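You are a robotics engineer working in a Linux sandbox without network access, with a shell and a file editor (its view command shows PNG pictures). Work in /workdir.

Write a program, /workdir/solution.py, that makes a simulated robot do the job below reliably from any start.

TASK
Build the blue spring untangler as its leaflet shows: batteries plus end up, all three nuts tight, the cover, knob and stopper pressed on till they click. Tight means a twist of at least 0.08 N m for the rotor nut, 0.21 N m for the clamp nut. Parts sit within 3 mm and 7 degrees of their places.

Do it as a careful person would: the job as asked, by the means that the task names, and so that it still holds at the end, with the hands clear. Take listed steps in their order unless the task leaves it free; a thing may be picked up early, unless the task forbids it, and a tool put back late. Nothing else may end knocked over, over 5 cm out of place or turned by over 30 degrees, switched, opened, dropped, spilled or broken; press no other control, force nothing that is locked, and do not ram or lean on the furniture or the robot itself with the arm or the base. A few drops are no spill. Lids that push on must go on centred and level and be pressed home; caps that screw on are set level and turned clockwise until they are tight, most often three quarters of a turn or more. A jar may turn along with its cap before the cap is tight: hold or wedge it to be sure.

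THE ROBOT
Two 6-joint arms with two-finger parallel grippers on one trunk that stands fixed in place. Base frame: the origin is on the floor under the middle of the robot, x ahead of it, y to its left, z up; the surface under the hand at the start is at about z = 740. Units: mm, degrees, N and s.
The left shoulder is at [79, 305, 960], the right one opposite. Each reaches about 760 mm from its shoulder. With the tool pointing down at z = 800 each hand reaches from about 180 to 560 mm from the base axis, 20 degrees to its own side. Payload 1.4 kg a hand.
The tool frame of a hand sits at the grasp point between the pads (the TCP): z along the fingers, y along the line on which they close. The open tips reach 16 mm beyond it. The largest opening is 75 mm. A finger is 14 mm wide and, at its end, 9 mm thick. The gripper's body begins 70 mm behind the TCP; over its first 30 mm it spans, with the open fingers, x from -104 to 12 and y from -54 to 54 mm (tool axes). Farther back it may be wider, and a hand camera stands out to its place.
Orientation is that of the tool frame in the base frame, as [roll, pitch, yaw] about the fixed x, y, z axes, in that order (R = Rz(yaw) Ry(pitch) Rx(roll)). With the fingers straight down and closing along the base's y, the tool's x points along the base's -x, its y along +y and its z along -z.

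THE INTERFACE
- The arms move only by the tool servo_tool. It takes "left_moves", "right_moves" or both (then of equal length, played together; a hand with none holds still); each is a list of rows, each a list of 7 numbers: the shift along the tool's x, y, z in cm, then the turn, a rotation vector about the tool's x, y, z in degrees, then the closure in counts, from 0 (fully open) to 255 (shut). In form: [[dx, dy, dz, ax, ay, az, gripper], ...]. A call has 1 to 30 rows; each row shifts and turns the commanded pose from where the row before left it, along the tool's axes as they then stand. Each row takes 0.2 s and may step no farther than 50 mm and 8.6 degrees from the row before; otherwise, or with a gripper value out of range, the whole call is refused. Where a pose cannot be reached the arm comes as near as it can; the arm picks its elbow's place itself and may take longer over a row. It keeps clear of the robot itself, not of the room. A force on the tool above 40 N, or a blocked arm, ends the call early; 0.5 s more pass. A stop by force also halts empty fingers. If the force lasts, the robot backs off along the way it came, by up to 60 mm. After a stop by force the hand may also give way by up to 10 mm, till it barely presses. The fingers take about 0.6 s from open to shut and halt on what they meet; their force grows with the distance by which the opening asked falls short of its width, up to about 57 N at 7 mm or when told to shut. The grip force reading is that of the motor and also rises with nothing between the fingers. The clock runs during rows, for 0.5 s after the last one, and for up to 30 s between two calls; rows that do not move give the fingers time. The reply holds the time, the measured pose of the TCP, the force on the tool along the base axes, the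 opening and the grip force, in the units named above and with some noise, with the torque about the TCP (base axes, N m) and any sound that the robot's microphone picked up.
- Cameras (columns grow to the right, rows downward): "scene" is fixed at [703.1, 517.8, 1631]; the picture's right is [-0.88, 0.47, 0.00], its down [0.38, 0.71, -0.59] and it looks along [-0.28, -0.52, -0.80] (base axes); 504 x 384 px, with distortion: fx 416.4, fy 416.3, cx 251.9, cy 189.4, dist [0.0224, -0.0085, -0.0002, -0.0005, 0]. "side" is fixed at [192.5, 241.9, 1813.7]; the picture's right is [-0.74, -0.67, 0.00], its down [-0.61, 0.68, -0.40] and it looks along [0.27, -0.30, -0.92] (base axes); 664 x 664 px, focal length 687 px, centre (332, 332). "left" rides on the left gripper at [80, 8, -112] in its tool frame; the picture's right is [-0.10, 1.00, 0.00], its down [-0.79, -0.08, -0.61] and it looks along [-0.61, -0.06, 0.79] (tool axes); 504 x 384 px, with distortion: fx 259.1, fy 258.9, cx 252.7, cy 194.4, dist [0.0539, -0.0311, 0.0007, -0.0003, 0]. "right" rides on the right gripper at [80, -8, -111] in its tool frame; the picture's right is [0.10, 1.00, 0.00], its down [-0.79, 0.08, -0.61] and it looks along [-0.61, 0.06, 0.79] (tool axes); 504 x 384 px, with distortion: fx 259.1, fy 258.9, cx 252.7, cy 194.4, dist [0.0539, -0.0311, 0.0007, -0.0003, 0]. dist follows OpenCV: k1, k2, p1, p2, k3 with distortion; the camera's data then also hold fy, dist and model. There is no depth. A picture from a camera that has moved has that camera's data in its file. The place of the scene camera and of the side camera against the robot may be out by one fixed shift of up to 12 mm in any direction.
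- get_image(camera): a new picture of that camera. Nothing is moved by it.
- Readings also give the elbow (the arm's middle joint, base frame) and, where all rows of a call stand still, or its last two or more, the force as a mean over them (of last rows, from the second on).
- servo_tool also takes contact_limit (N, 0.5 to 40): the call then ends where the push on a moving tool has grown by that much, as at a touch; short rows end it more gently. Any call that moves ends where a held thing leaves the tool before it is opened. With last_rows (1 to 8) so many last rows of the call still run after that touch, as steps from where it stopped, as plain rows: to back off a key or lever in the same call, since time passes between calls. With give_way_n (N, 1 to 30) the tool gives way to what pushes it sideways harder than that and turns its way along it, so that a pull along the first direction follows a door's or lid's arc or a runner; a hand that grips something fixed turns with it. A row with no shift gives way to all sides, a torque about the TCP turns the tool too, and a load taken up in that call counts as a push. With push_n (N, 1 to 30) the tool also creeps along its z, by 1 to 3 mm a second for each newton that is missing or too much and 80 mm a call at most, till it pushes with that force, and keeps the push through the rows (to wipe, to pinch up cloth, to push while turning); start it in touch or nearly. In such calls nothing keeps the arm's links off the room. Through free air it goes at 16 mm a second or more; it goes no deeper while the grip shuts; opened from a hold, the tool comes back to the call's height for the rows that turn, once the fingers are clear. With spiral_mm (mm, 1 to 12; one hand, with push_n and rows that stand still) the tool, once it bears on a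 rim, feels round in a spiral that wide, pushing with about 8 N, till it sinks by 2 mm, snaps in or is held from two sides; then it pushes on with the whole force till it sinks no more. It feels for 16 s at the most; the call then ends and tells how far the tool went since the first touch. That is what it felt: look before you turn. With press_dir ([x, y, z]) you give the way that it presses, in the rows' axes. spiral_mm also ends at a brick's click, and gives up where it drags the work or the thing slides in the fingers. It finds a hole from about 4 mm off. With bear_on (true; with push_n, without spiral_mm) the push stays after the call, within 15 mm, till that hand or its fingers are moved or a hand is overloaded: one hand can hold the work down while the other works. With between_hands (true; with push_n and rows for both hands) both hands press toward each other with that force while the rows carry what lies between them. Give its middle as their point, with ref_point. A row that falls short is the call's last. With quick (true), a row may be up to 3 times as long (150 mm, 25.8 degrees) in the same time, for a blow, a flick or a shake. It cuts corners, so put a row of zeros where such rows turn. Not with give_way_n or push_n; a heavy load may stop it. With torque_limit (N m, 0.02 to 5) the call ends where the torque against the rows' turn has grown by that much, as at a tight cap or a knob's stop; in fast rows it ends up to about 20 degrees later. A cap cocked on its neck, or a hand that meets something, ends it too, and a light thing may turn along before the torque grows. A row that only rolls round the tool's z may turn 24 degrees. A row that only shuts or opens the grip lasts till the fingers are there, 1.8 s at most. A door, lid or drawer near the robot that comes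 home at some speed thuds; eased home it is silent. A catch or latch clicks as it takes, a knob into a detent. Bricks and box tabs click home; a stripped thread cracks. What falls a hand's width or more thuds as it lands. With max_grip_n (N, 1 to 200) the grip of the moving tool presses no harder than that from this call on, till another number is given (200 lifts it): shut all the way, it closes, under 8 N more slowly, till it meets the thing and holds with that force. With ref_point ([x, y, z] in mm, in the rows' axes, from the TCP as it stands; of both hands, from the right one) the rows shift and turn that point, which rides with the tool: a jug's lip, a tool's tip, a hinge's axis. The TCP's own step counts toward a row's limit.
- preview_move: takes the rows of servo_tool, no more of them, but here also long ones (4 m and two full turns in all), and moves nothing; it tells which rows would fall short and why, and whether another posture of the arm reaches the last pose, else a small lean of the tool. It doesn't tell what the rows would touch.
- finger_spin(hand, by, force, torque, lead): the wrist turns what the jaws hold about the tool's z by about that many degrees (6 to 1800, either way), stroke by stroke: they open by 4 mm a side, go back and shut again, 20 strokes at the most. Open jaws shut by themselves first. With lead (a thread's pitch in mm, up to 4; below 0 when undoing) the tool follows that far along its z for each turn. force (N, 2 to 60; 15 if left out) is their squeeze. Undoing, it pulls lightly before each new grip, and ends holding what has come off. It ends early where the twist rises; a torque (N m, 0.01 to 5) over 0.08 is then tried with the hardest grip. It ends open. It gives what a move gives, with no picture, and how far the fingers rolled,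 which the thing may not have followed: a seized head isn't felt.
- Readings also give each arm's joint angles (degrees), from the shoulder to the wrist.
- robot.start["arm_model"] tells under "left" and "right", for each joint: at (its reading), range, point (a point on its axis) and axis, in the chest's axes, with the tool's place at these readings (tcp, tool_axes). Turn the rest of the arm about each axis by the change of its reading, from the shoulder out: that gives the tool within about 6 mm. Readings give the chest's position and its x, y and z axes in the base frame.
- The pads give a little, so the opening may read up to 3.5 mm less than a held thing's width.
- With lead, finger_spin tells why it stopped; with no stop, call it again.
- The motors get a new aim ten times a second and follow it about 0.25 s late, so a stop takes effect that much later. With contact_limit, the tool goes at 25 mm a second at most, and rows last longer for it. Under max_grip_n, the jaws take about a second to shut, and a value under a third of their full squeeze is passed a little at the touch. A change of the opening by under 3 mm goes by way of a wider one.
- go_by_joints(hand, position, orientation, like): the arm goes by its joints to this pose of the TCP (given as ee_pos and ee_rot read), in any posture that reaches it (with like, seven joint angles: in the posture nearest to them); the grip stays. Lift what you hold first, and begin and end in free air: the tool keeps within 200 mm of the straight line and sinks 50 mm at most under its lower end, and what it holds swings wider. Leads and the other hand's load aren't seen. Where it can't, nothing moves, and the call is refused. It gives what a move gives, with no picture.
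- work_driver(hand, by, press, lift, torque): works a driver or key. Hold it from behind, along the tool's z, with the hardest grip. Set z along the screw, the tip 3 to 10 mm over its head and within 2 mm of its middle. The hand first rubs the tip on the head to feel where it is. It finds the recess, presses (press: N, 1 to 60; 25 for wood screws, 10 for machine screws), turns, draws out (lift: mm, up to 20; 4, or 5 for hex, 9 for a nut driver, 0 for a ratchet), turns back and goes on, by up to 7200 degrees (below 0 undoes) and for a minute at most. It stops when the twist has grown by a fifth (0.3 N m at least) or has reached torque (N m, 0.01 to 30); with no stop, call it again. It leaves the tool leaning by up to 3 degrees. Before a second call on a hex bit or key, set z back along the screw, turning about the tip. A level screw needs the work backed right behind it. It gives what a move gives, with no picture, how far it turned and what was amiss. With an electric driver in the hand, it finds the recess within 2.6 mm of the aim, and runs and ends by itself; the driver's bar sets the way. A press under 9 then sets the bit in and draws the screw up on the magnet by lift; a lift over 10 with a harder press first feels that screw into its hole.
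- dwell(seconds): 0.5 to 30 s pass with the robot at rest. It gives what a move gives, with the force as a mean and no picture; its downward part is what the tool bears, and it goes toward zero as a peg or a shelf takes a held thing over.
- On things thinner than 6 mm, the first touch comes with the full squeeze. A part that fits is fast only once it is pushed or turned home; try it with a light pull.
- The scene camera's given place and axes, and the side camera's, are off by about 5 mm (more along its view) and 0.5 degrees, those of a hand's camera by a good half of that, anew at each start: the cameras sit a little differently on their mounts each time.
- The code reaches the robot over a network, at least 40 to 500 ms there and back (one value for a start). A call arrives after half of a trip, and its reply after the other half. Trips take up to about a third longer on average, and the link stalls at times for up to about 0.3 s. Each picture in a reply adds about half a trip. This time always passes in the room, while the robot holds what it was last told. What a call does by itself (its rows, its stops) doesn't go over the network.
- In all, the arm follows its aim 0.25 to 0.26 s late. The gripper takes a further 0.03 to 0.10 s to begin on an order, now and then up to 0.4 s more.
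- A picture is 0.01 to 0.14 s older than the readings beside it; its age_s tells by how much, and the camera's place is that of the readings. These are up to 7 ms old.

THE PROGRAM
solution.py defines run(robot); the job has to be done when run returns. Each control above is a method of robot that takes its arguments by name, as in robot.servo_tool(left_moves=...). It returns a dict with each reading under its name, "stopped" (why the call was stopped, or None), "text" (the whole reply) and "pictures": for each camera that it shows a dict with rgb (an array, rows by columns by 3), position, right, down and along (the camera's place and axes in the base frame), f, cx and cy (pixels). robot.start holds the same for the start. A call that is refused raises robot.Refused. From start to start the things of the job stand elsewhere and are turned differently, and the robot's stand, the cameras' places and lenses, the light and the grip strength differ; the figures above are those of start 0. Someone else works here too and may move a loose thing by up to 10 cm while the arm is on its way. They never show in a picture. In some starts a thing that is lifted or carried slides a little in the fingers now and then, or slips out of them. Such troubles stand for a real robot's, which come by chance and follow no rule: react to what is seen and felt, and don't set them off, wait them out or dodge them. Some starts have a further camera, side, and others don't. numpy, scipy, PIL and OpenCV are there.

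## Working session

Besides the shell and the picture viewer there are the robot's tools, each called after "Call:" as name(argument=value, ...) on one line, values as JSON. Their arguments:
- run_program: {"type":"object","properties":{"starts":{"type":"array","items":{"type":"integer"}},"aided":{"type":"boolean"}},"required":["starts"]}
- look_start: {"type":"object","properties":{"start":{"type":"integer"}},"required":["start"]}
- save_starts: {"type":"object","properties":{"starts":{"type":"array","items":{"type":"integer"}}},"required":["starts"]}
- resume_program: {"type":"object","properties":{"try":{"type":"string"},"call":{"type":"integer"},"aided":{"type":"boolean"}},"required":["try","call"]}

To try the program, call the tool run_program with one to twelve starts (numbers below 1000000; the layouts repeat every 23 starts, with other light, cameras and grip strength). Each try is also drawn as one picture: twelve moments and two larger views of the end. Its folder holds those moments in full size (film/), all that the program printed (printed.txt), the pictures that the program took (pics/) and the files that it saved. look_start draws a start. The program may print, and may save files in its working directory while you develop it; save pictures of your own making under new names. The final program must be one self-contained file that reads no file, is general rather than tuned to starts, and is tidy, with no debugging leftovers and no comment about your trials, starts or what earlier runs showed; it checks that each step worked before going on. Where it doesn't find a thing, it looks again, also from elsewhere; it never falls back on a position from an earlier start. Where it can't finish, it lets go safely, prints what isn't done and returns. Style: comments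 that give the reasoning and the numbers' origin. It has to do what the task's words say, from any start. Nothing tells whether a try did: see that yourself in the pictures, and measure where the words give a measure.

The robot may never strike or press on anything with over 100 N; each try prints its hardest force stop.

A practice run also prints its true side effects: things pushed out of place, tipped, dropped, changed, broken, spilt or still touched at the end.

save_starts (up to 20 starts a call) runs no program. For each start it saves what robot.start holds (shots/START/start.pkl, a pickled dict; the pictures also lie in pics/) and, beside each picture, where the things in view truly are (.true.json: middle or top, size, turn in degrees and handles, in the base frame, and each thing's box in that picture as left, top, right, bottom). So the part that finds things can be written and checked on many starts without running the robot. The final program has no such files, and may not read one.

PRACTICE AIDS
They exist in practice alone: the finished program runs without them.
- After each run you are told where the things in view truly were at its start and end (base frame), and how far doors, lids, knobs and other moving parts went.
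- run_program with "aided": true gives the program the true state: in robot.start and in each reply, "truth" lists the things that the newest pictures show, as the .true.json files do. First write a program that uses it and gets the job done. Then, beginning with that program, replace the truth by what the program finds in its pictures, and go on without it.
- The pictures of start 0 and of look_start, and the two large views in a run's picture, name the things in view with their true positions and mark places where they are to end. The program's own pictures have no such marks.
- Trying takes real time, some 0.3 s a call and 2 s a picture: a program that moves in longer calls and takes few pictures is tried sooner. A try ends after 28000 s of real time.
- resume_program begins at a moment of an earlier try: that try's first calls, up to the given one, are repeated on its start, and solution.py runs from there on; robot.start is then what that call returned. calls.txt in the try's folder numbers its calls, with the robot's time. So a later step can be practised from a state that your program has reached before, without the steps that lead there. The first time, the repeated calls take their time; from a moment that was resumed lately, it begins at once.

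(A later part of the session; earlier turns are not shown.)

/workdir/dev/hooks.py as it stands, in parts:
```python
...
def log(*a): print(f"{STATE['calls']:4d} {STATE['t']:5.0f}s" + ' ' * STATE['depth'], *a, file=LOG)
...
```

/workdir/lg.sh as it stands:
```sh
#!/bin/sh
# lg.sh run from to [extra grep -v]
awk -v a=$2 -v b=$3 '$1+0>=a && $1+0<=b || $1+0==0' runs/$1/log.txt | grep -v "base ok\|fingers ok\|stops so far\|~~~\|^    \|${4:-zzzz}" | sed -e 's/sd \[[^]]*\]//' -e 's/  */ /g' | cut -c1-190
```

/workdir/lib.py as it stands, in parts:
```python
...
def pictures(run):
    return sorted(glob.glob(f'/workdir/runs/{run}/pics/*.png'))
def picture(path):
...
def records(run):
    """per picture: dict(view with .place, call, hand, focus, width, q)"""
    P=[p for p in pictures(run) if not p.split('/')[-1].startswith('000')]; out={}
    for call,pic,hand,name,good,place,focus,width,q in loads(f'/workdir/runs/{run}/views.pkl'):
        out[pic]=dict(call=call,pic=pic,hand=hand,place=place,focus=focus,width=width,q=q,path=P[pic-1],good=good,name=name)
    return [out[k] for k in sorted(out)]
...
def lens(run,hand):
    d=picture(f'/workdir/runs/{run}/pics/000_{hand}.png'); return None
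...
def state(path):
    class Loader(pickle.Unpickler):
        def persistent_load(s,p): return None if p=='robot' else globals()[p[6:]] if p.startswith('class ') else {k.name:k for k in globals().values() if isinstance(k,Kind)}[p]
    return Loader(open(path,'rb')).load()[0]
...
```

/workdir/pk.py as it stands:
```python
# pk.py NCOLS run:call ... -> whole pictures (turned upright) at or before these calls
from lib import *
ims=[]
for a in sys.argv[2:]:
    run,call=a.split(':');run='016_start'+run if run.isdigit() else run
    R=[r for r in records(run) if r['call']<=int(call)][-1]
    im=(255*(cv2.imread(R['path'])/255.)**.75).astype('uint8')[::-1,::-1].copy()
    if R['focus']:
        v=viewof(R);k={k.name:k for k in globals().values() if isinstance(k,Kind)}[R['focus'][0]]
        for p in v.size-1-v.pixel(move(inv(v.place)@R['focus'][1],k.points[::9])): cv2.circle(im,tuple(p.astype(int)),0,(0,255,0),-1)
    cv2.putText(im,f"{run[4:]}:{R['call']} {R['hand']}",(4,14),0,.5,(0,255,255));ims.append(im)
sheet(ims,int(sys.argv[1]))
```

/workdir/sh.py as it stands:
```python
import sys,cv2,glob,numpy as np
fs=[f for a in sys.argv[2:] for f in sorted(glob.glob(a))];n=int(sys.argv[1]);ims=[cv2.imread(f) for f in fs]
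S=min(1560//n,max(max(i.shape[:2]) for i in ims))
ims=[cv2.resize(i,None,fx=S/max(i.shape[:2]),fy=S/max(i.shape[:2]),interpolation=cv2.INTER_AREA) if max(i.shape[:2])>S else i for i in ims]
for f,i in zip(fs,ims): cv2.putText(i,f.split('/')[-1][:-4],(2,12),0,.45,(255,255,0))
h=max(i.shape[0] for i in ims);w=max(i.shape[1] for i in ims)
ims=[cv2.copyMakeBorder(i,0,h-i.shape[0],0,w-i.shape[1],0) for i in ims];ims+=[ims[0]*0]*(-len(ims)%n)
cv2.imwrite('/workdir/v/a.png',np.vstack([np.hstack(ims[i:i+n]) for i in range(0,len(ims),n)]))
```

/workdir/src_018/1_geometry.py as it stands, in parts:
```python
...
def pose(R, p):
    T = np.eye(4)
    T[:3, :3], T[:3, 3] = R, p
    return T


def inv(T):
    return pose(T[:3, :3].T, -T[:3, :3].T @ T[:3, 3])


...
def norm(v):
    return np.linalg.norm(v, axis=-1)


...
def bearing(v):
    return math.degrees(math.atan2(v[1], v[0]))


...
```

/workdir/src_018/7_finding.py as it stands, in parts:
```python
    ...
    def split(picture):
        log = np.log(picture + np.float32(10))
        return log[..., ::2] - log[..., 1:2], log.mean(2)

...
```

View /workdir/v/a.png

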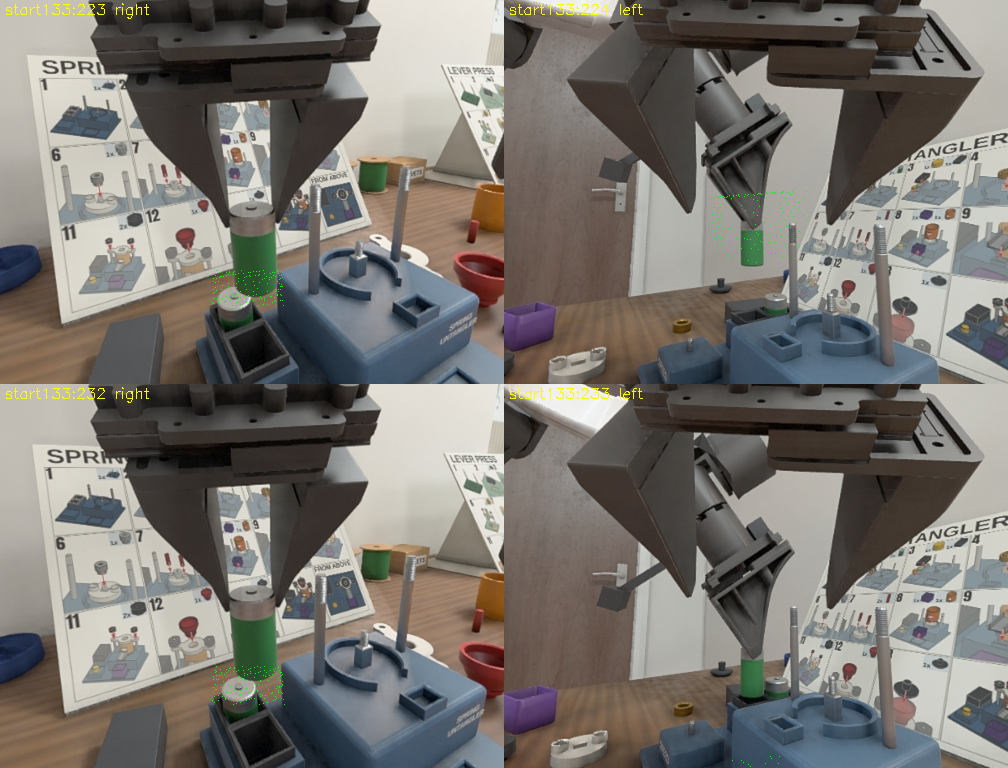

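```bash
cd /workdir && ls runs/018_start133/pics | grep png | sed -n '1,12p;60,70p' | tr '\n' ' '; echo; ls runs/018_start133/pics | grep -c png;  ls runs/018_start133/pics | grep png | tail -n 5; python3 - <<'E'
from lib import *
for r in records('018_start133')[60:72]: print(r['call'],r['pic'],r['hand'],r['path'][-14:])
E
df -h /workdir | tail -n 1; ls runs/018_start133/fits | sed -n '40,60p' | tr '\n' ' '
```

```text
000_left.png 000_right.png 000_scene.png 000_side.png 004_left.png 006_left.png 012_left.png 015_left.png 020_right.png 023_right.png 026_right.png 029_right.png 1097_left.png 1100_left.png 1103_left.png 1107_right.png 1108_left.png 1112_right.png 1113_left.png 1120_right.png 1121_left.png 112_right.png 113_left.png 
298
958_right.png
969_right.png
979_right.png
989_right.png
997_right.png
162 61 right 1112_right.png
164 62 right /1113_left.png
167 63 right 1120_right.png
170 64 left /1121_left.png
171 65 right /112_right.png
175 66 left s/113_left.png
176 67 right /118_right.png
179 68 left s/120_left.png
180 69 right /123_right.png
187 70 left s/124_left.png
188 71 right /131_right.png
191 72 left s/132_left.png
/dev/vda        252G  3.3G   78G   4% /
0117_part.jpg 0120_part.jpg 0123_part.jpg 0126_part.jpg 0127_part.jpg 0130_part.jpg 0131_part.jpg 0133_part.jpg 0134_part.jpg 0139_part.jpg 0140_part.jpg 0142_part.jpg 0143_part.jpg 0149_part.jpg 0150_part.jpg 0160_part.jpg 0162_part.jpg 0164_part.jpg 0167_part.jpg 0170_part.jpg 0171_part.jpg 
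```

```bash
cd /workdir && sed -i "s#return sorted(glob.glob(f'/workdir/runs/{run}/pics/\*.png'))#return sorted(glob.glob(f'/workdir/runs/{run}/pics/*.png'),key=lambda p:int(p.split('/')[-1].split('_')[0]))#" lib.py && python3 pk.py 2 018_start133:223 018_start133:224 018_start133:232 018_start133:233
```

```text
(no output)
```

View /workdir/v/a.png

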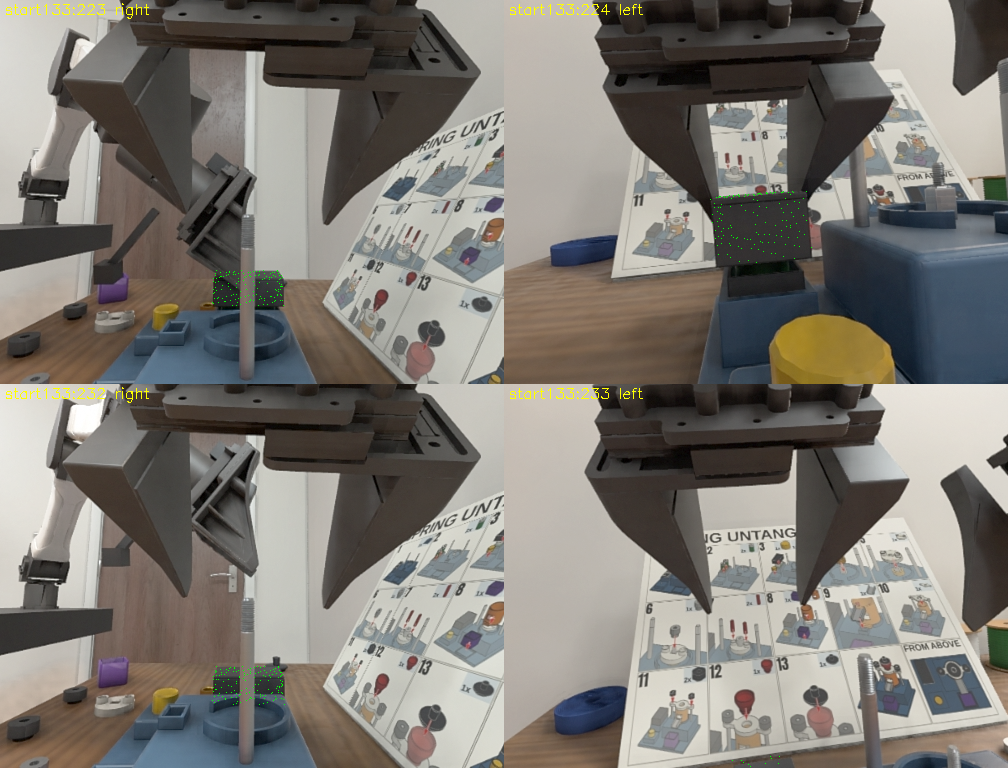

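```bash
cd /workdir && grep -H "heard.*pop" runs/01[4-7]*/log.txt | cut -c1-100; for r in runs/018_*; do echo == $r; grep -h "SETBACK\|REFUSED\|Traceback\|Error" $r/log.txt | sed -e 's/  */ /g' | cut -c1-110 | uniq -f2 -c; done
```

```text
runs/017_start104/log.txt:  95   279s      key: heard pop
== runs/018_start116
      2  114 306s SETBACK no way to make room behind the base
== runs/018_start118
      2  129 389s SETBACK there is no place to look from
      1  818 2196s SETBACK the drum does not go in
== runs/018_start120
      1  179 486s SETBACK the left arm was stopped: stopped in row 18 (left hand): the arm was blocked; the commanded 
      1  778 2191s SETBACK out of reach
      1 1027 2876s SETBACK the fingers did not close right on the clamp nut
== runs/018_start122
      1  204 550s SETBACK the spacer does not sit right
      1  582 1647s SETBACK the left arm was stopped: stopped in row 27 (left hand): the held thing left the tool; the 
      1  584 1649s SETBACK the cup has slipped from the fingers
      3  607 1709s SETBACK the fingers did not close right on the cup
== runs/018_start125
      1  388 985s SETBACK the right arm was stopped: stopped in row 10 (right hand): the held thing left the tool; the
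      1  396 1000s SETBACK the right arm stays 12 mm from where it is sent
      1  431 1107s SETBACK the right arm was stopped: stopped in row 9 (right hand): the held thing left the tool; the
      1  439 1122s SETBACK the right arm stays 12 mm from where it is sent
      1  460 1181s SETBACK the right arm was stopped: stopped in row 9 (right hand): the held thing left the tool; the
      1  468 1196s SETBACK the right arm stays 12 mm from where it is sent
      1  489 1254s SETBACK the right arm was stopped: stopped in row 9 (right hand): the held thing left the tool; the
      1  497 1270s SETBACK the right arm stays 12 mm from where it is sent
      1  515 1318s SETBACK the right arm was stopped: stopped in row 8 (right hand): the held thing left the tool; the
      1  523 1332s SETBACK the right arm stays 11 mm from where it is sent
== runs/018_start127
      1  454 1229s SETBACK the left arm was stopped: stopped in row 7 (left hand): the held thing left the tool; the c
== runs/018_start128
      1  180 488s SETBACK the battery cover does not go in
== runs/018_start129
      1  469 1250s SETBACK the fingers did not close right on the rotor nut
== runs/018_start132
      1  392 968s SETBACK the right arm was stopped: stopped in row 8 (right hand): the held thing left the tool; the 
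      1  400 982s SETBACK the right arm stays 12 mm from where it is sent
      1  414 1022s SETBACK the right arm was stopped: stopped in row 7 (right hand): the held thing left the tool; the
      1  422 1036s SETBACK the right arm stays 11 mm from where it is sent
      1  442 1090s SETBACK the right arm was stopped: stopped in row 8 (right hand): the held thing left the tool; the
      1  450 1105s SETBACK the right arm stays 13 mm from where it is sent
      1  488 1208s SETBACK the right arm was stopped: stopped in row 7 (right hand): the held thing left the tool; the
      1  499 1225s SETBACK the right arm was stopped: stopped in row 5 (right hand): the arm was blocked; the commande
      1  524 1292s SETBACK the right arm was stopped: stopped in row 7 (right hand): the held thing left the tool; the
== runs/018_start133
== runs/018_start136
      1  57 183s SETBACK the left arm was stopped: stopped in row 10 (left hand): the held thing left the tool; the co
      1  59 185s SETBACK the battery has slipped from the fingers
      1  532 1424s SETBACK the right arm was stopped: stopped in row 19 (right hand): the held thing left the tool; th
      1  534 1426s SETBACK the peg has slipped from the fingers
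     19  574 1567s SETBACK the right arm was stopped: it would meet the robot
```

```bash
cd /workdir && ./lg.sh 018_start136 500 615 "settle\|part ok" | cut -c1-200 | head -90
```

```text
 0 0s survey
 0 0s calibrate left 
 500 1346s travel right [22.3 54.4 35.2 69.5 36.4 59.9] miss 1.7
 500 1346s watch 
 501 1352s travel left [-46.9 1.6 133. -12.6 20.9 23.7] miss 1.5
 501 1352s align 3.0
 506 1363s align 1.5
 509 1368s bear [-0.7 13.8 75.8] lean 0.7 yaw 129.8 w 7.0 F [-1.7, -0.8, 0.7]
 510 1370s bear [ 0.9 15.1 74.5] lean 0.2 yaw 129.4 w 7.4 F [0.0, -0.3, 1.0]
 510 1370s let_go 24.4
 512 1372s grip 24 w 24.4 force 0.0
 513 1376s confirm peg right
 515 1376s STEP 8 peg cpu 234
 515 1376s do peg
 515 1376s inspect peg
 516 1383s travel right [-1.3 43.8 71.4 45.8 10.8 24.3] miss 4.2
 518 1387s travel right [-8. 64.3 45.3 74.5 39.4 95. ] miss 2.3
 519 1387s prove peg 0.90 [ 26.2 -252.4 0.4] lean 0.3 yaw 0.3 | err [-1.6 -6.7 0.5] true tilt 0 yaw 138
 519 1387s plan peg peg peg right cost 7 -20/40>-31/40 open 24/14 tcp [-4.7 1.7 38. ] final True cpu 240
 519 1387s take peg 
 521 1398s travel right [ 3.8 29.8 102.5 7.4 -14.2 -19.1] miss 0.9
 528 1410s grip 0 w 7.0 force 46.0
 530 1413s insert peg 
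 531 1418s park left 
 532 1424s text: stopped in row 19 (right hand): the held thing left the tool; the commanded pose is now the measured one []
 532 1424s key: heard thud, thud
 532 1424s key: stopped in row 19 (right hand) the held thing left the tool; the commanded pose is now the measured one
 532 1424s SETBACK the right arm was stopped: stopped in row 19 (right hand): the held thing left the tool; the commanded pose is now the measured one
 532 1424s recover
 533 1425s park left 
 534 1426s SETBACK the peg has slipped from the fingers
 535 1431s park right 
 536 1431s search 
 537 1437s travel right [ 0.3 44.7 63.4 55.6 -3.1 -21. ] miss 3.5
 538 1437s prove peg 0.81 [ 60.9 -102.5 4.8] lean 92.1 yaw -179.9 | err [-0.8 -4.9 -0.8] true tilt 90 yaw 178
 538 1437s inspect peg
 539 1440s travel right [ 12.5 53.5 57.9 45.8 -3.6 -50.8] miss 4.7
 541 1447s travel right [ 4.9 45.2 79. 31.6 35.7 74.9] miss 4.1
 542 1447s prove peg 0.85 [ 62.3 -100. 4.2] lean 92.0 yaw -130.0 | err [ 0.4 -2.8 -1.4] true tilt 90 yaw 178
 542 1447s plan peg peg peg right cost 4 -1/30>-16/30 open 24/24 tcp [-14. 0. 21.] final False cpu 284
 542 1447s aside right cost 4 -1/30>-16/30 open 24/24 tcp [-14. 0. 21.] [-199.5 82.8 4.1]
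 542 1447s shift_aside peg 
 542 1447s take peg 
 544 1484s travel right [ 17. 57. 55.5 36.2 -8.4 -16.6] miss 3.1
 550 1494s grip 0 w 7.4 force 43.6
 552 1498s set_down 24.4
 554 1508s travel right [ 54.3 35.4 89.9 41.5 -26.9 -68.4] miss 1.5
 557 1515s bear [-200.1 82.3 6.2] lean 90.3 yaw 162.7 w 7.4 F [-0.3, -0.9, 0.1]
 557 1515s let_go 24.4
 559 1517s grip 24 w 24.4 force 0.1
 560 1522s inspect peg
 561 1524s travel right [ 49.1 38.9 91.7 30. -8.7 -34.3] miss 2.9
 563 1530s travel right [ 39.8 35.3 101.4 25. 37.1 58.3] miss 3.5
 564 1530s prove peg 0.90 [-200.3 80.9 5.8] lean 90.8 yaw -159.6 | err [-0.2 -3.2 1.6] true tilt 90 yaw 164
 564 1530s plan peg peg peg right cost 8 -16/48>140/-35 open 24/24 tcp [12. 0. 34.] final False cpu 305
 564 1530s aside right cost 8 -16/48>140/-35 open 24/24 tcp [12. 0. 34.] [-173.8 91.5 0.4]
 564 1530s shift_aside peg 
 564 1530s take peg 
 566 1551s travel right [ 64. 26.5 90.4 49.3 -46.4 -75.7] miss 0.8
 573 1565s grip 0 w 7.3 force 45.7
 574 1567s key: right hand out of reach, approached as far as the arm can row 6 (row 6: the arm would meet the robot's body; short by 3.0 mm and 0.0 degrees)
 574 1567s SETBACK the right arm was stopped: it would meet the robot
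 574 1567s recover
 575 1568s park left 
 576 1568s put_away
 577 1569s key: right hand out of reach, approached as far as the arm can row 1 (row 1: the arm would meet the robot's body; short by 4.0 mm and 2.0 degrees)
 577 1569s SETBACK the right arm was stopped: it would meet the robot
 577 1569s recover
 578 1570s park left 
 579 1571s put_away
 580 1572s key: right hand out of reach, approached as far as the arm can row 1 (row 1: the arm would meet the robot's body; short by 5.0 mm and 2.0 degrees)
 580 1572s SETBACK the right arm was stopped: it would meet the robot
 580 1572s recover
 581 1573s park left 
 582 1574s put_away
 583 1575s key: right hand out of reach, approached as far as the arm can row 1 (row 1: the arm would meet the robot's body; short by 5.0 mm and 2.0 degrees)
 583 1575s SETBACK the right arm was stopped: it would meet the robot
 583 1575s SKIPPED Hopeless('the peg would not go in')
 583 1575s STEP 9 cup cpu 307
 583 1575s do cup
 583 1575s recover
 584 1576s park left 
 585 1576s put_away
 586 1577s key: right hand out of reach, approached as far as the arm can row 1 (row 1: the arm would meet the robot's body; short by 5.0 mm and 2.0 degrees)
 586 1577s SETBACK the right arm was stopped: it would meet the robot
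 586 1577s recover
 587 1578s park left 
 588 1579s put_away
 589 1580s key: right hand out of reach, approached as far as the arm can row 1 (row 1: the arm would meet the robot's body; short by 6.0 mm and 2.0 degrees)
 589 1580s SETBACK the right arm was stopped: it would meet the robot
```

```bash
cd /workdir && ./lg.sh 018_start125 340 442 "settle\|key: stopped\|text:\|travel\|park\|align" | sed -e 's/dx \[[^]]*\]//' | cut -c1-170 | head -80; ls dev
```

```text
 0 0s survey
 0 0s calibrate left 
 341 834s measure height 6.27 base 0.1
 341 834s run_down -0.6
 366 916s r part ok sh 0.79 pr 0.73 n 101 d 143  -> [ 0.2 0.1 79.4] lean 0.1 yaw -0.0 | err [-2.2 0.9 -0.6] true tilt 0 yaw 51
 369 922s measure height 4.67 base 0.2
 388 985s SETBACK the right arm was stopped: stopped in row 10 (right hand): the held thing left the tool; the commanded pose is now the measured one
 391 989s r part ok sh 0.88 pr 0.77 n 77 d 151  -> [ 0.1 -0. 78. ] lean 0.1 yaw -0.0 | err [-2.6 0.2 -1. ] true tilt 0 yaw -25
 396 1000s SETBACK the right arm stays 12 mm from where it is sent
 396 1000s recover
 400 1008s screw rotor nut
 400 1008s swing rotor nut right 385.0>335.0 open 27.8 tilt 64 cpu 187
 403 1023s r part ok sh 1.00 pr 0.92 n 67 d 161  -> [ 0.2 -0.1 78.6] lean 0.2 yaw -0.0 | err [-2.8 0.4 -0.4] true tilt 0 yaw -25
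 406 1030s measure height 3.90 base 0.2
 407 1030s r part ok sh 0.90 pr 0.77 n 97 d 140  -> [ 0.1 -0. 78.1] lean 0.1 yaw 0.0 | err [-2.8 0.5 -0.9] true tilt 0 yaw -25
 407 1030s measure height 3.44 base 0.1
 407 1030s run_down -0.6
 431 1107s SETBACK the right arm was stopped: stopped in row 9 (right hand): the held thing left the tool; the commanded pose is now the measured one
 434 1111s r part ok sh 0.77 pr 0.66 n 88 d 153  -> [ 0.1 0. 76.5] lean 0.1 yaw -0.0 | err [-2.3 0.2 -0.5] true tilt 0 yaw 177
 439 1122s SETBACK the right arm stays 12 mm from where it is sent
 439 1122s recover
cfg.py
cfg2.py
dbg.py
ex1.py
ex2.py
ex3.py
ex4.py
ex5.py
hooks.py
kin.py
probe.py
run1.py
run2.py
screw1.py
shape.py
vis.py
```

```bash
cd /workdir && ./lg.sh 018_start125 328 400 "key: stopped\|travel\|park\|align" | sed -e 's/dx \[[^]]*\]//' | cut -c1-170 | head -40;  ./lg.sh 018_start132 365 535 "key: stopped\|travel\|park\|align\|text:\|settle" | sed -e 's/dx \[[^]]*\]//' | cut -c1-150 | head -60; python3 pk.py 3 018_start125:341 018_start125:366 018_start125:391 018_start125:407 018_start125:434 018_start132:395
```

```text
 0 0s survey
 0 0s calibrate left 
 328 802s settle calls 1 miss 2.7 sag [ 0. -1. -3. 1. 0. 1.]
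 328 802s confirm rotor nut right
 329 802s l part ok sh 0.88 pr 0.75 n 52 d 319  -> [ 1.1 -0.9 81. ] lean 1.0 yaw -90.1 | err [-1.2 0.9 0. ] true tilt 0 yaw -110
 330 802s r part ok sh 0.66 pr 0.59 n 61 d 223  -> [ 0.5 -0.4 81.3] lean 1.4 yaw -90.1 | err [-2. 1.3 0.3] true tilt 0 yaw -110
 330 802s screw rotor nut
 330 802s swing rotor nut right 385.0>335.0 open 27.8 tilt 64 cpu 175
 334 822s settle calls 3 miss 1.8 sag [-0. -1. -0. -2. 0. 1.]
 335 822s r part ok sh 0.98 pr 0.91 n 65 d 162  -> [ 0.1 -0.1 81.3] lean 0.1 yaw -0.0 | err [-2.2 1.4 0.3] true tilt 0 yaw -110
 337 827s settle calls 2 miss 1.1 sag [-0. -1. 0. -1. 1. 0.]
 337 827s measure height 6.61 base 0.1
 338 827s r part ok sh 0.85 pr 0.78 n 95 d 141  -> [ 0.1 0. 81. ] lean 0.1 yaw 0.0 | err [-2.3 1.5 -0. ] true tilt 0 yaw -110
 341 834s settle calls 3 miss 1.3 sag [ 1. -2. -2. 3. -1. -0.]
 341 834s measure height 6.27 base 0.1
 341 834s run_down -0.6
 366 916s r part ok sh 0.79 pr 0.73 n 101 d 143  -> [ 0.2 0.1 79.4] lean 0.1 yaw -0.0 | err [-2.2 0.9 -0.6] true tilt 0 yaw 51
 369 922s settle calls 3 miss 1.0 sag [-0. -1. -2. 2. -0. -0.]
 369 922s measure height 4.67 base 0.2
 388 985s text: stopped in row 10 (right hand): the held thing left the tool; the commanded pose is now the measured one []
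 388 985s SETBACK the right arm was stopped: stopped in row 10 (right hand): the held thing left the tool; the commanded pose is now the measured one
 391 989s r part ok sh 0.88 pr 0.77 n 77 d 151  -> [ 0.1 -0. 78. ] lean 0.1 yaw -0.0 | err [-2.6 0.2 -1. ] true tilt 0 yaw -25
 396 1000s SETBACK the right arm stays 12 mm from where it is sent
 396 1000s recover
 400 1008s screw rotor nut
 400 1008s swing rotor nut right 385.0>335.0 open 27.8 tilt 64 cpu 187
 0 0s survey
 0 0s calibrate left 
 384 947s r part ok sh 0.67 pr 0.62 n 72 d 152  -> [ 0. 0.1 76.2] lean 0.1 yaw 0.0 | err [-0.2 0.6 -0.8] true tilt 0 yaw -71
 387 953s measure height 1.54 base 0.2
 392 968s SETBACK the right arm was stopped: stopped in row 8 (right hand): the held thing left the tool; the commanded pose is now the measured one
 395 971s r part ok sh 0.81 pr 0.72 n 67 d 161  -> [ 0. -0. 75.8] lean 0.0 yaw -0.0 | err [-0.4 -0.2 -0.2] true tilt 0 yaw -179
 400 982s SETBACK the right arm stays 12 mm from where it is sent
 400 982s recover
 404 992s screw rotor nut
 404 992s swing rotor nut right 385.0>335.0 open 27.8 tilt 64 cpu 159
 407 1006s r part ok sh 0.98 pr 0.94 n 42 d 172  -> [ 0.1 -0.1 76.6] lean 0.1 yaw -0.0 | err [-1.7 -0.7 0.6] true tilt 0 yaw 178
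 409 1011s measure height 1.85 base -0.4
 410 1011s r part ok sh 0.93 pr 0.88 n 86 d 148  -> [ 0.1 -0. 76. ] lean 0.0 yaw 0.0 | err [-1.1 -0.1 -0. ] true tilt 0 yaw 178
 410 1011s measure height 1.27 base -0.8
 410 1011s run_down -0.6
 414 1022s SETBACK the right arm was stopped: stopped in row 7 (right hand): the held thing left the tool; the commanded pose is now the measured one
 417 1025s r part ok sh 0.91 pr 0.82 n 57 d 161  -> [ 0. -0. 75.6] lean 0.0 yaw 0.0 | err [-0.9 -0.1 -0.4] true tilt 0 yaw 123
 422 1036s SETBACK the right arm stays 11 mm from where it is sent
 422 1036s recover
 426 1045s screw rotor nut
 426 1045s swing rotor nut right 385.0>335.0 open 27.8 tilt 64 cpu 168
 429 1058s r part ok sh 1.00 pr 0.97 n 34 d 173  -> [ 0.1 -0.1 76.6] lean 0.1 yaw -0.0 | err [-1.9 -0.4 0.6] true tilt 0 yaw 124
 433 1068s measure height 1.86 base -1.8
 434 1068s r part ok sh 0.84 pr 0.75 n 73 d 150  -> [ 0. -0. 75.7] lean 0.1 yaw 0.0 | err [-1.1 -0. -0.3] true tilt 0 yaw 124
 437 1075s measure height 1.04 base -2.2
 437 1075s run_down -0.6
 442 1090s SETBACK the right arm was stopped: stopped in row 8 (right hand): the held thing left the tool; the commanded pose is now the measured one
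 445 1094s r part ok sh 0.74 pr 0.65 n 55 d 162  -> [ 0. 0. 75.3] lean 0.1 yaw 0.0 | err [-2.2 -0.3 -0.7] true tilt 0 yaw 22
 450 1105s SETBACK the right arm stays 13 mm from where it is sent
 450 1105s recover
 454 1114s screw rotor nut
 454 1114s swing rotor nut right 385.0>335.0 open 27.8 tilt 64 cpu 176
 457 1125s r part ok sh 0.97 pr 0.95 n 38 d 171  -> [ 0.1 -0.1 76.2] lean 0.1 yaw -0.0 | err [-2.5 -0. 0.2] true tilt 0 yaw 23
 459 1131s measure height 1.51 base -2.9
 460 1131s r part ok sh 0.93 pr 0.86 n 73 d 148  -> [ 0. -0. 75.4] lean 0.1 yaw 0.0 | err [-1.6 0.2 -0.6] true tilt 0 yaw 23
 463 1137s measure height 0.75 base -3.3
 463 1137s run_down -0.6
 476 1174s r part ok sh 0.90 pr 0.85 n 68 d 151  -> [ 0. 0. 74.9] lean 0.0 yaw -0.0 | err [-1.3 0.5 -0.1] true tilt 0 yaw 173
 479 1180s measure height 0.24 base -3.4
 488 1208s SETBACK the right arm was stopped: stopped in row 7 (right hand): the held thing left the tool; the commanded pose is now the measured one
 491 1211s r part ok sh 0.85 pr 0.80 n 73 d 150  -> [ 0.1 0.1 74.9] lean 0.0 yaw 0.0 | err [-1.7 0.5 -0.1] true tilt 0 yaw 173
 494 1217s measure height 0.22 base -3.6
 494 1217s tighten
 495 1218s grip 0 w 16.7 force 57.1
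 499 1225s SETBACK the right arm was stopped: stopped in row 5 (right hand): the arm was blocked; the commanded pose is now the measured one
 499 1225s recover
 502 1228s grip 25 w 24.7 force 0.1
 504 1235s screw rotor nut
 504 1235s swing rotor nut right 385.0>335.0 open 27.8 tilt 64 cpu 184
 507 1247s r part ok sh 1.00 pr 0.96 n 20 d 171  -> [ 0. -0. 75.1] lean 0.0 yaw 0.0 | err [-1.8 0. 0.1] true tilt 0 yaw 167
 509 1253s measure height 0.39 base -3.5
 510 1253s r part ok sh 0.92 pr 0.81 n 71 d 150  -> [-0. 0. 74.9] lean 0.0 yaw -0.0 | err [-1.5 0.5 -0.1] true tilt 0 yaw 167
 513 1258s measure height 0.19 base -3.7
 513 1258s run_down -0.6
 524 1292s SETBACK the right arm was stopped: stopped in row 7 (right hand): the held thing left the tool; the commanded pose is now the measured one
 527 1295s r part ok sh 0.94 pr 0.88 n 68 d 148  -> [ 0. -0.1 74.9] lean 0.0 yaw -0.0 | err [-2. 0.2 -0.1] true tilt 0 yaw 165
 529 1299s measure height 0.18 base -3.9
 529 1299s tighten
 530 1300s grip 0 w 16.1 force 57.2
 533 1305s twists True 0.0 -0.01 0.2 0.27 grip 56.9
```

View /workdir/v/a.png

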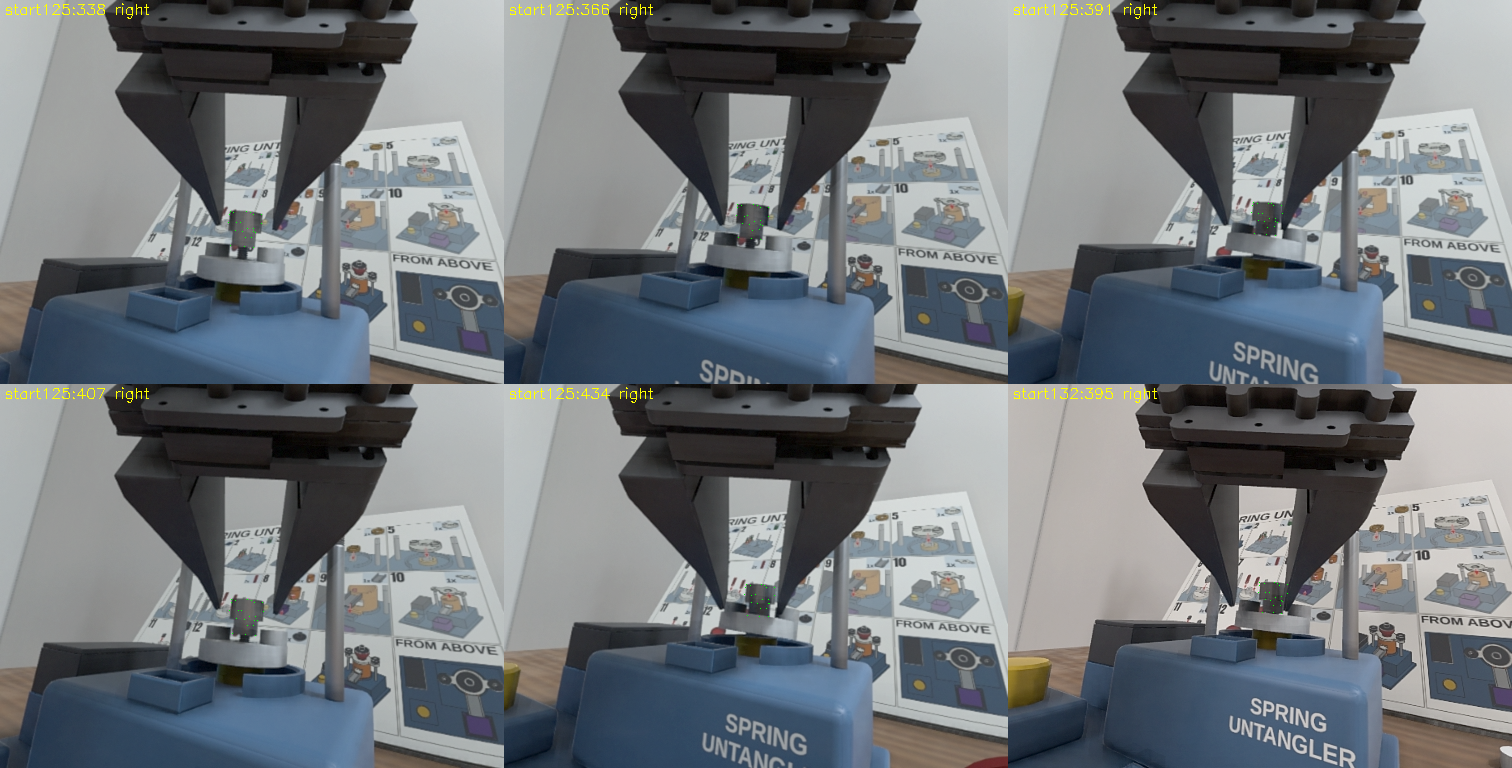

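```bash
cd /workdir && cat > q1.py <<'E'
from lib import *
for run,a,b in (('018_start125',335,440),('018_start132',380,450)):
    f=[f for f in sorted(glob.glob(f'runs/{run}/state_*')) if int(f.split('state_')[1][:4])>b][0]; j=state(f); arm=j.arms[1]
    print(run,arm.belief.value['right','offsets'])
    for r in records(run):
        if a<=r['call']<=b and r['hand']=='right':
            T=r['place']@inv(arm.lens@j.belief.value['right','mount'])
            print(r['call'],r['q'],'tcp',T[:3,3],'head',round(bearing(T[:,1])-90,1),'tilt',round(math.degrees(math.asin(-T[2,0])),1),'w',r['width'],'cam',r['place'][:3,3])
    for p in j.parts:
        if not p.fitted and norm(p.T[:2,3]-[-130,0])<130: print('  ',p.kind.name,p.T[:3,3])
E
python3 q1.py; grep -h "swing rotor" runs/018*/log.txt | sed -e 's/  */ /g' | cut -d' ' -f4-11 | sort | uniq -c; sed -n 384,397p runs/018_start125/calls.txt
```

```text
018_start125 [-0.5 -0.   0.2  0.2  1.  -0.4]
335 [ 23.4  18.4 120.6 -22.8   0.8   1.4] tcp [-11.4  -5.5 178.2] head 25.3 tilt 63.4 w 27.4 cam [-124.   -69.2  158.9]
338 [ 23.5  30.5 125.2 -39.9   0.3   0.9] tcp [-10.4  -5.6 103.4] head 24.7 tilt 63.6 w 27.4 cam [-123.7  -68.1   83.7]
366 [ 23.5  31.2 125.6 -40.6   0.3   1.3] tcp [-12.7  -5.3  97.7] head 25.0 tilt 63.3 w 27.8 cam [-125.8  -68.4   78.7]
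391 [ 23.9  30.4 126.1 -38.7   0.2   0.3] tcp [-22.   -3.3  94.4] head 24.7 tilt 61.6 w 27.9 cam [-135.9  -65.9   79.1]
403 [ 23.3  19.1 121.1 -24.2   0.8   1.2] tcp [-11.   -5.4 174.2] head 25.2 tilt 63.7 w 27.7 cam [-123.7  -68.8  154.2]
407 [ 23.4  31.1 125.2 -41.    0.7   0.9] tcp [ -9.7  -4.1 102.5] head 24.8 tilt 64.2 w 27.7 cam [-122.7  -66.7   81.5]
434 [ 23.9  30.7 126.3 -38.7  -0.    0.6] tcp [-22.8  -5.7  91.6] head 24.3 tilt 61.2 w 28.2 cam [-137.3  -67.5   77.3]
   peg [-81.6 -81.2   0. ]
018_start132 [ 0.9 -0.  -0.2  0.6 -0.8 -2. ]
384 [ 20.5  38.3 113.  -35.4   4.2   3.4] tcp [-14.2  -2.9  95.3] head 24.7 tilt 63.5 w 28.0 cam [-135.7  -67.4   74. ]
395 [ 20.6  37.7 113.2 -32.5   4.5   2.9] tcp [-23.7  -2.2  90.7] head 24.4 tilt 61.1 w 27.9 cam [-146.3  -66.1   75. ]
407 [ 19.8  26.9 107.2 -18.2   5.3   4.1] tcp [-11.4  -4.3 182.8] head 24.6 tilt 63.7 w 27.8 cam [-132.9  -68.6  161.2]
410 [ 19.6  38.4 111.8 -34.9   6.    4.2] tcp [-10.2  -4.4 101. ] head 24.6 tilt 64.2 w 27.8 cam [-131.5  -68.6   77.9]
417 [ 19.9  38.  112.6 -32.3   5.8   3.8] tcp [-23.4  -4.1  91. ] head 23.9 tilt 61.2 w 27.8 cam [-146.5  -67.1   75.2]
429 [ 19.1  27.3 106.3 -17.8   7.3   4.9] tcp [-11.9  -4.7 183.9] head 24.6 tilt 63.8 w 27.6 cam [-133.3  -69.1  162.1]
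434 [ 19.   38.9 110.9 -34.1   7.7   4.8] tcp [-11.9  -4.9  98.9] head 24.2 tilt 63.8 w 27.6 cam [-133.8  -68.4   77. ]
445 [ 19.2  38.6 111.4 -31.2   7.9   4.6] tcp [-24.1  -3.6  89.6] head 24.0 tilt 60.7 w 27.7 cam [-147.2  -66.9   74.9]
   clamp nut [-167.9  -24.     0. ]
      6 swing rotor nut left 385.0>335.0 open 27.8 tilt
     14 swing rotor nut right 385.0>335.0 open 27.8 tilt
384 971.9 s servo_tool
385 975.1 s servo_tool
386 978.6 s servo_tool
387 981.8 s servo_tool
388 985.3 s servo_tool
389 986.1 s go_by_joints
390 989.0 s servo_tool
391 989.0 s get_image
392 990.1 s go_by_joints
393 992.8 s servo_tool
394 995.2 s servo_tool
395 997.6 s servo_tool
396 1000.0 s servo_tool
397 1000.8 s go_by_joints
```

```bash
cd /workdir && cat > lg.sh <<'E'
#!/bin/sh
# lg.sh run from to [extra grep -v]
awk -v a=$2 -v b=$3 '$1+0>=a && $1+0<=b && $2 ~ /s$/' runs/$1/log.txt | grep -v "base ok\|fingers ok\|stops so far\|~~~\|key: stopped\|text: stopped\|${4:-zzzz}" | sed -e 's/sd \[[^]]*\]//' -e 's/dx \[[^]]*\]//' -e 's/  */ /g' -e 's/; the commanded pose.*//' | cut -c1-160
E
./lg.sh 018_start120 122 245 "settle\|park\|travel\|align\|part ok\|do \|inspect" | head -70; echo; ./lg.sh 018_start128 128 235 "settle\|park\|travel\|align\|part ok\|do \|inspect"
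```

```text
 123 334s STEP 3 battery cover cpu 68
 127 345s prove battery cover 0.76 [ 38.8 201.5 0.3] lean 0.3 yaw 104.4 | err [ 0.5 -3.2 -0. ] true tilt 0 yaw -75
 127 345s plan battery cover battery cover battery cover left cost 9 -78/43>-33/43 open 62/56 tcp [ 8.1 -0. 26. ] final False cpu 78
 127 345s aside left cost 9 -78/43>-33/43 open 62/56 tcp [ 8.1 -0. 26. ] [-184.6 366.9 0. ]
 127 345s shift_aside battery cover 
 127 345s take battery cover 
 136 368s grip 0 w 39.4 force 26.7
 138 371s set_down 55.8
 142 385s bear [-185.9 366.3 0. ] lean 0.4 yaw 149.7 w 39.5 F [-0.2, 1.0, -0.3]
 142 385s let_go 55.8
 144 387s grip 56 w 55.7 force 0.0
 149 404s prove battery cover 0.66 [-186.3 368.4 -0.9] lean 1.2 yaw 149.7 | err [-1.4 -1.2 -1.2] true tilt 0 yaw -30
 149 404s plan battery cover battery cover battery cover left cost 8 -33/52>-3/52 open 56/50 tcp [ 7. -0. 24.] final True cpu 86
 149 404s take battery cover 
 158 425s grip 0 w 39.6 force 28.4
 160 429s insert battery cover 
 161 436s watch 
 171 456s bear [ 2.8 102.9 41.9] lean 0.2 yaw -179.9 w 39.6 F [-1.8, 1.1, 1.5]
 173 468s bear [ 3.1 103.4 38.3] lean 0.3 yaw -180.0 w 39.4 F [2.8, -0.8, 0.2]
 174 470s bear [ 4.2 103.3 37.3] lean 0.1 yaw 179.8 w 39.4 F [-2.3, -0.9, 2.0]
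 174 470s press 
 175 472s bear [ 3.2 102.5 36.3] lean 0.5 yaw 179.7 w 39.4 F [-2.1, 1.0, 4.0]
 176 474s bear [ 2.7 103.8 35.6] lean 0.8 yaw 179.5 w 39.4 F [1.8, -0.2, 6.5]
 177 478s bear [ 2.5 103.9 35.3] lean 0.9 yaw 179.5 w 39.3 F [-0.4, -0.4, 6.2]
 178 481s bear [ 1.8 104.3 34.5] lean 1.1 yaw 179.6 w 39.3 F [1.7, -0.3, 9.4]
 179 486s SETBACK the left arm was stopped: stopped in row 18 (left hand): the arm was blocked
 179 486s recover
 182 493s put_away
 184 498s set_down 56.6
 192 526s bear [-180.7 -344.5 9.5] lean 0.9 yaw 119.8 w 39.3 F [-1.3, 2.8, 1.5]
 192 526s let_go 56.6
 194 528s grip 57 w 56.8 force 0.1
 202 557s prove battery cover 0.42 [-197.9 -361.9 17.7] lean 89.8 yaw 117.8 | err [ -6. -14.2 3.7] true tilt 0 yaw -62
 202 557s prove battery cover 0.81 [-186.5 -346.9 1.2] lean 0.7 yaw 117.9 | err [-6.5 -5.6 0.8] true tilt 0 yaw -62
 202 557s plan battery cover battery cover battery cover left cost 9 -65/52>-3/52 open 56/50 tcp [ 7. -0. 24.] final True cpu 102
 202 557s take battery cover 
 218 604s grip 0 w 39.4 force 27.9
 220 608s insert battery cover 
 222 618s watch 
 235 643s bear [ 3.3 102.9 38.9] lean 0.4 yaw -179.5 w 39.4 F [2.7, -0.5, -0.6]
 236 645s bear [ 4.1 103.3 36.8] lean 0.2 yaw -179.6 w 39.4 F [-0.8, 0.4, 2.7]
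 236 645s press 
 237 647s key: heard snap
 237 647s bear [ 3.3 103.3 35.6] lean 0.5 yaw -179.6 w 39.4 F [2.1, -0.5, 3.0]
 237 647s let_go 49.8
 239 650s grip 50 w 49.4 force 0.1
 240 656s confirm battery cover left
 242 656s STEP 4 spacer cpu 109

 128 336s STEP 3 battery cover cpu 83
 132 352s prove battery cover 0.80 [-111.2 205. 0.3] lean 0.3 yaw -110.2 | err [-0.7 -0.4 -0.1] true tilt 0 yaw 69
 132 352s plan battery cover battery cover battery cover left cost 9 70/52>-0/52 open 56/50 tcp [ 7. -0. 24.] final True cpu 92
 132 352s take battery cover 
 141 374s grip 0 w 39.5 force 29.7
 143 378s insert battery cover 
 144 385s watch 
 158 410s bear [ 4. 101.2 41.9] lean 0.2 yaw 179.9 w 39.5 F [0.9, 0.2, 1.0]
 160 422s bear [ 3.7 102.9 41.6] lean 0.1 yaw -179.8 w 39.5 F [0.5, -0.1, 0.9]
 166 435s bear [ 3.9 101.9 42. ] lean 0.2 yaw 179.6 w 39.5 F [1.9, 0.0, -0.3]
 168 447s bear [ 3.9 103.3 41.6] lean 0.0 yaw -179.8 w 39.5 F [-0.4, -0.5, 1.4]
 172 455s bear [ 4. 102.2 41.8] lean 0.1 yaw 179.8 w 39.5 F [0.2, 0.6, 1.0]
 174 467s bear [ 4.5 103.2 40.7] lean 0.1 yaw -179.6 w 39.5 F [0.9, -0.2, -1.0]
 178 475s bear [ 4.1 101.8 41.9] lean 0.3 yaw 179.4 w 39.5 F [0.3, -0.3, 0.7]
 180 488s bear [ 4.5 103.6 40.1] lean 0.4 yaw -179.6 w 39.5 F [1.6, 0.7, -0.4]
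 180 488s SETBACK the battery cover does not go in
 180 488s recover
 183 495s put_away
 185 500s set_down 56.5
 190 520s bear [-196.8 -369.4 6.2] lean 0.2 yaw 120.1 w 39.5 F [-1.2, 1.3, 0.2]
 190 520s let_go 56.5
 192 522s grip 56 w 56.5 force 0.0
 200 545s prove battery cover 0.86 [-201.8 -368.3 0.6] lean 1.3 yaw -60.2 | err [-5.6 -2.6 0.3] true tilt 0 yaw -61
 200 545s plan battery cover battery cover battery cover left cost 13 -61/52>-0/52 open 56/50 tcp [-7. 0. 24.] final True cpu 112
 200 545s take battery cover 
 211 577s grip 0 w 39.5 force 27.1
 213 581s insert battery cover 
 215 593s watch 
 228 617s bear [ 4. 102. 39.3] lean 0.1 yaw -0.1 w 39.5 F [1.4, 0.0, 0.1]
 229 619s bear [ 4. 102.4 35.8] lean 0.1 yaw -0.1 w 39.5 F [-0.2, 0.4, 1.4]
 229 619s press 
 230 621s bear [ 3.3 101.4 35.3] lean 0.3 yaw -0.2 w 39.5 F [1.9, -1.0, 2.5]
 231 623s key: heard snap
 231 623s bear [ 2.7 101.5 33.1] lean 0.6 yaw -0.1 w 39.5 F [1.7, -0.3, 6.5]
 231 623s let_go 49.8
 233 625s grip 50 w 49.4 force 0.1
 234 631s confirm battery cover left
```

```bash
cd /workdir && ./lg.sh 018_start128 145 230 "settle\|park\|travel\|align\|do \|inspect\|prove" | awk '$1<182 || $1>220' | cut -c1-150;  ./lg.sh 018_start120 165 171 "settle\|park\|travel\|align\|do \|inspect\|prove"; python3 sh.py 4 $(ls runs/018_start128/fits/015[5-7]* runs/018_start128/fits/016[4-5]* runs/018_start128/fits/022[6-7]* runs/018_start120/fits/01{69,70}*)
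```

```text
 146 390s r part ok sh 0.99 pr 0.94 n 98 d 301 -> [ 2.8 102.6 147.6] lean 0.9 yaw -179.9 | err [ 0.3 -0.5 0.3] true tilt 1 yaw 0
 147 390s l part ok sh 0.94 pr 0.88 n 203 d 150 -> [ 1.9 102.5 148.2] lean 0.7 yaw -179.8 | err [-0.8 -0.4 0.8] true tilt 1 yaw 0
 149 395s r part ok sh 0.96 pr 0.91 n 89 d 309 -> [ 4.2 103.1 68.3] lean 0.1 yaw -179.9 | err [ 0.3 -0.9 -0.1] true tilt 0 yaw 0
 150 395s l part ok sh 0.94 pr 0.87 n 203 d 150 -> [ 3.7 103.7 69. ] lean 0.2 yaw -179.8 | err [-0.2 -0.3 0.7] true tilt 0 yaw 0
 152 399s r part ok sh 0.97 pr 0.92 n 63 d 314 -> [ 3.5 103.3 48. ] lean 0.3 yaw -179.9 | err [-0.3 -0.7 -0.4] true tilt 0 yaw 0
 153 399s l part ok sh 0.94 pr 0.87 n 203 d 150 -> [ 3.4 103.8 48.8] lean 0.2 yaw -179.9 | err [-0.5 -0.2 0.5] true tilt 0 yaw 0
 156 405s r part ok sh 0.93 pr 0.89 n 61 d 314 -> [ 3.4 102.5 47.8] lean 0.3 yaw 179.9 | err [ 0.6 0.5 -0.6] true tilt 0 yaw -1
 157 405s l part ok sh 0.92 pr 0.86 n 203 d 150 -> [ 2.7 102. 49. ] lean 0.3 yaw 179.8 | err [-0.1 -0.1 0.6] true tilt 0 yaw -1
 158 410s bear [ 4. 101.2 41.9] lean 0.2 yaw 179.9 w 39.5 F [0.9, 0.2, 1.0]
 160 422s bear [ 3.7 102.9 41.6] lean 0.1 yaw -179.8 w 39.5 F [0.5, -0.1, 0.9]
 164 430s r part ok sh 0.99 pr 0.94 n 91 d 313 -> [ 4.5 101.8 50. ] lean 0.2 yaw 179.8 | err [ 0.7 0.2 -0.3] true tilt 0 yaw -1
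 165 430s l part ok sh 0.93 pr 0.85 n 203 d 150 -> [ 3.9 101. 51. ] lean 0.2 yaw 179.6 | err [ 0. -0.6 0.6] true tilt 0 yaw -1
 166 435s bear [ 3.9 101.9 42. ] lean 0.2 yaw 179.6 w 39.5 F [1.9, 0.0, -0.3]
 168 447s bear [ 3.9 103.3 41.6] lean 0.0 yaw -179.8 w 39.5 F [-0.4, -0.5, 1.4]
 170 450s r part ok sh 0.97 pr 0.92 n 63 d 314 -> [ 3.8 102.8 47.9] lean 0.1 yaw -179.9 | err [-0.1 -0.8 -0.4] true tilt 0 yaw 0
 171 450s l part ok sh 0.96 pr 0.89 n 202 d 150 -> [ 3.4 103.1 48.9] lean 0.2 yaw -179.9 | err [-0.5 -0.4 0.6] true tilt 0 yaw 0
 172 455s bear [ 4. 102.2 41.8] lean 0.1 yaw 179.8 w 39.5 F [0.2, 0.6, 1.0]
 174 467s bear [ 4.5 103.2 40.7] lean 0.1 yaw -179.6 w 39.5 F [0.9, -0.2, -1.0]
 176 470s r part ok sh 1.00 pr 0.94 n 92 d 315 -> [ 4.8 103.1 49.2] lean 0.2 yaw -180.0 | err [-0.3 1.7 -0.2] true tilt 0 yaw -1
 177 470s l part ok sh 0.96 pr 0.89 n 202 d 150 -> [ 4.4 101.8 50.3] lean 0.2 yaw 179.9 | err [-1. 0.5 0.9] true tilt 0 yaw -1
 178 475s bear [ 4.1 101.8 41.9] lean 0.3 yaw 179.4 w 39.5 F [0.3, -0.3, 0.7]
 180 488s bear [ 4.5 103.6 40.1] lean 0.4 yaw -179.6 w 39.5 F [1.6, 0.7, -0.4]
 180 488s SETBACK the battery cover does not go in
 180 488s recover
 221 602s l part ok sh 0.90 pr 0.84 n 205 d 150 -> [ 2.9 102. 154.2] lean 0.4 yaw 0.2 | err [-0.9 -0.7 0.8] true tilt 1 yaw 0
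 223 608s r part ok sh 0.97 pr 0.92 n 89 d 313 -> [ 6. 101.7 68.7] lean 0.4 yaw 0.1 | err [ 0.1 0.8 -0.7] true tilt 1 yaw 0
 224 608s l part ok sh 0.88 pr 0.82 n 204 d 150 -> [ 5.2 101.2 69.6] lean 0.4 yaw 0.2 | err [-0.7 0.4 0.3] true tilt 1 yaw 0
 226 612s r part ok sh 1.00 pr 0.94 n 85 d 319 -> [ 4.7 103.3 48.7] lean 0.2 yaw 0.1 | err [-0.1 1.5 -0.7] true tilt 0 yaw -1
 227 612s l part ok sh 0.88 pr 0.83 n 204 d 150 -> [ 4. 102. 49.9] lean 0.1 yaw -0.0 | err [-0.9 0.2 0.5] true tilt 0 yaw -1
 228 617s bear [ 4. 102. 39.3] lean 0.1 yaw -0.1 w 39.5 F [1.4, 0.0, 0.1]
 229 619s bear [ 4. 102.4 35.8] lean 0.1 yaw -0.1 w 39.5 F [-0.2, 0.4, 1.4]
 229 619s press 
 230 621s bear [ 3.3 101.4 35.3] lean 0.3 yaw -0.2 w 39.5 F [1.9, -1.0, 2.5]
 166 447s r part ok sh 0.93 pr 0.87 n 80 d 314 -> [ 4.1 102.5 66.8] lean 0.2 yaw -179.9 | err [-0.2 -2.5 -0.5] true tilt 0 yaw -1
 167 447s l part ok sh 0.84 pr 0.79 n 171 d 141 -> [ 4.2 102.4 66.5] lean 0.5 yaw -179.9 | err [-0.1 -2.5 -0.8] true tilt 0 yaw -1
 169 451s r part ok sh 0.98 pr 0.87 n 56 d 320 -> [ 4. 103.9 46.9] lean 0.2 yaw -179.7 | err [-0.3 -1.9 -0.5] true tilt 1 yaw -1
 170 451s l part ok sh 0.91 pr 0.83 n 171 d 141 -> [ 4. 103.2 46.8] lean 0.3 yaw -179.6 | err [-0.3 -2.7 -0.6] true tilt 1 yaw -1
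 171 456s bear [ 2.8 102.9 41.9] lean 0.2 yaw -179.9 w 39.6 F [-1.8, 1.1, 1.5]
```

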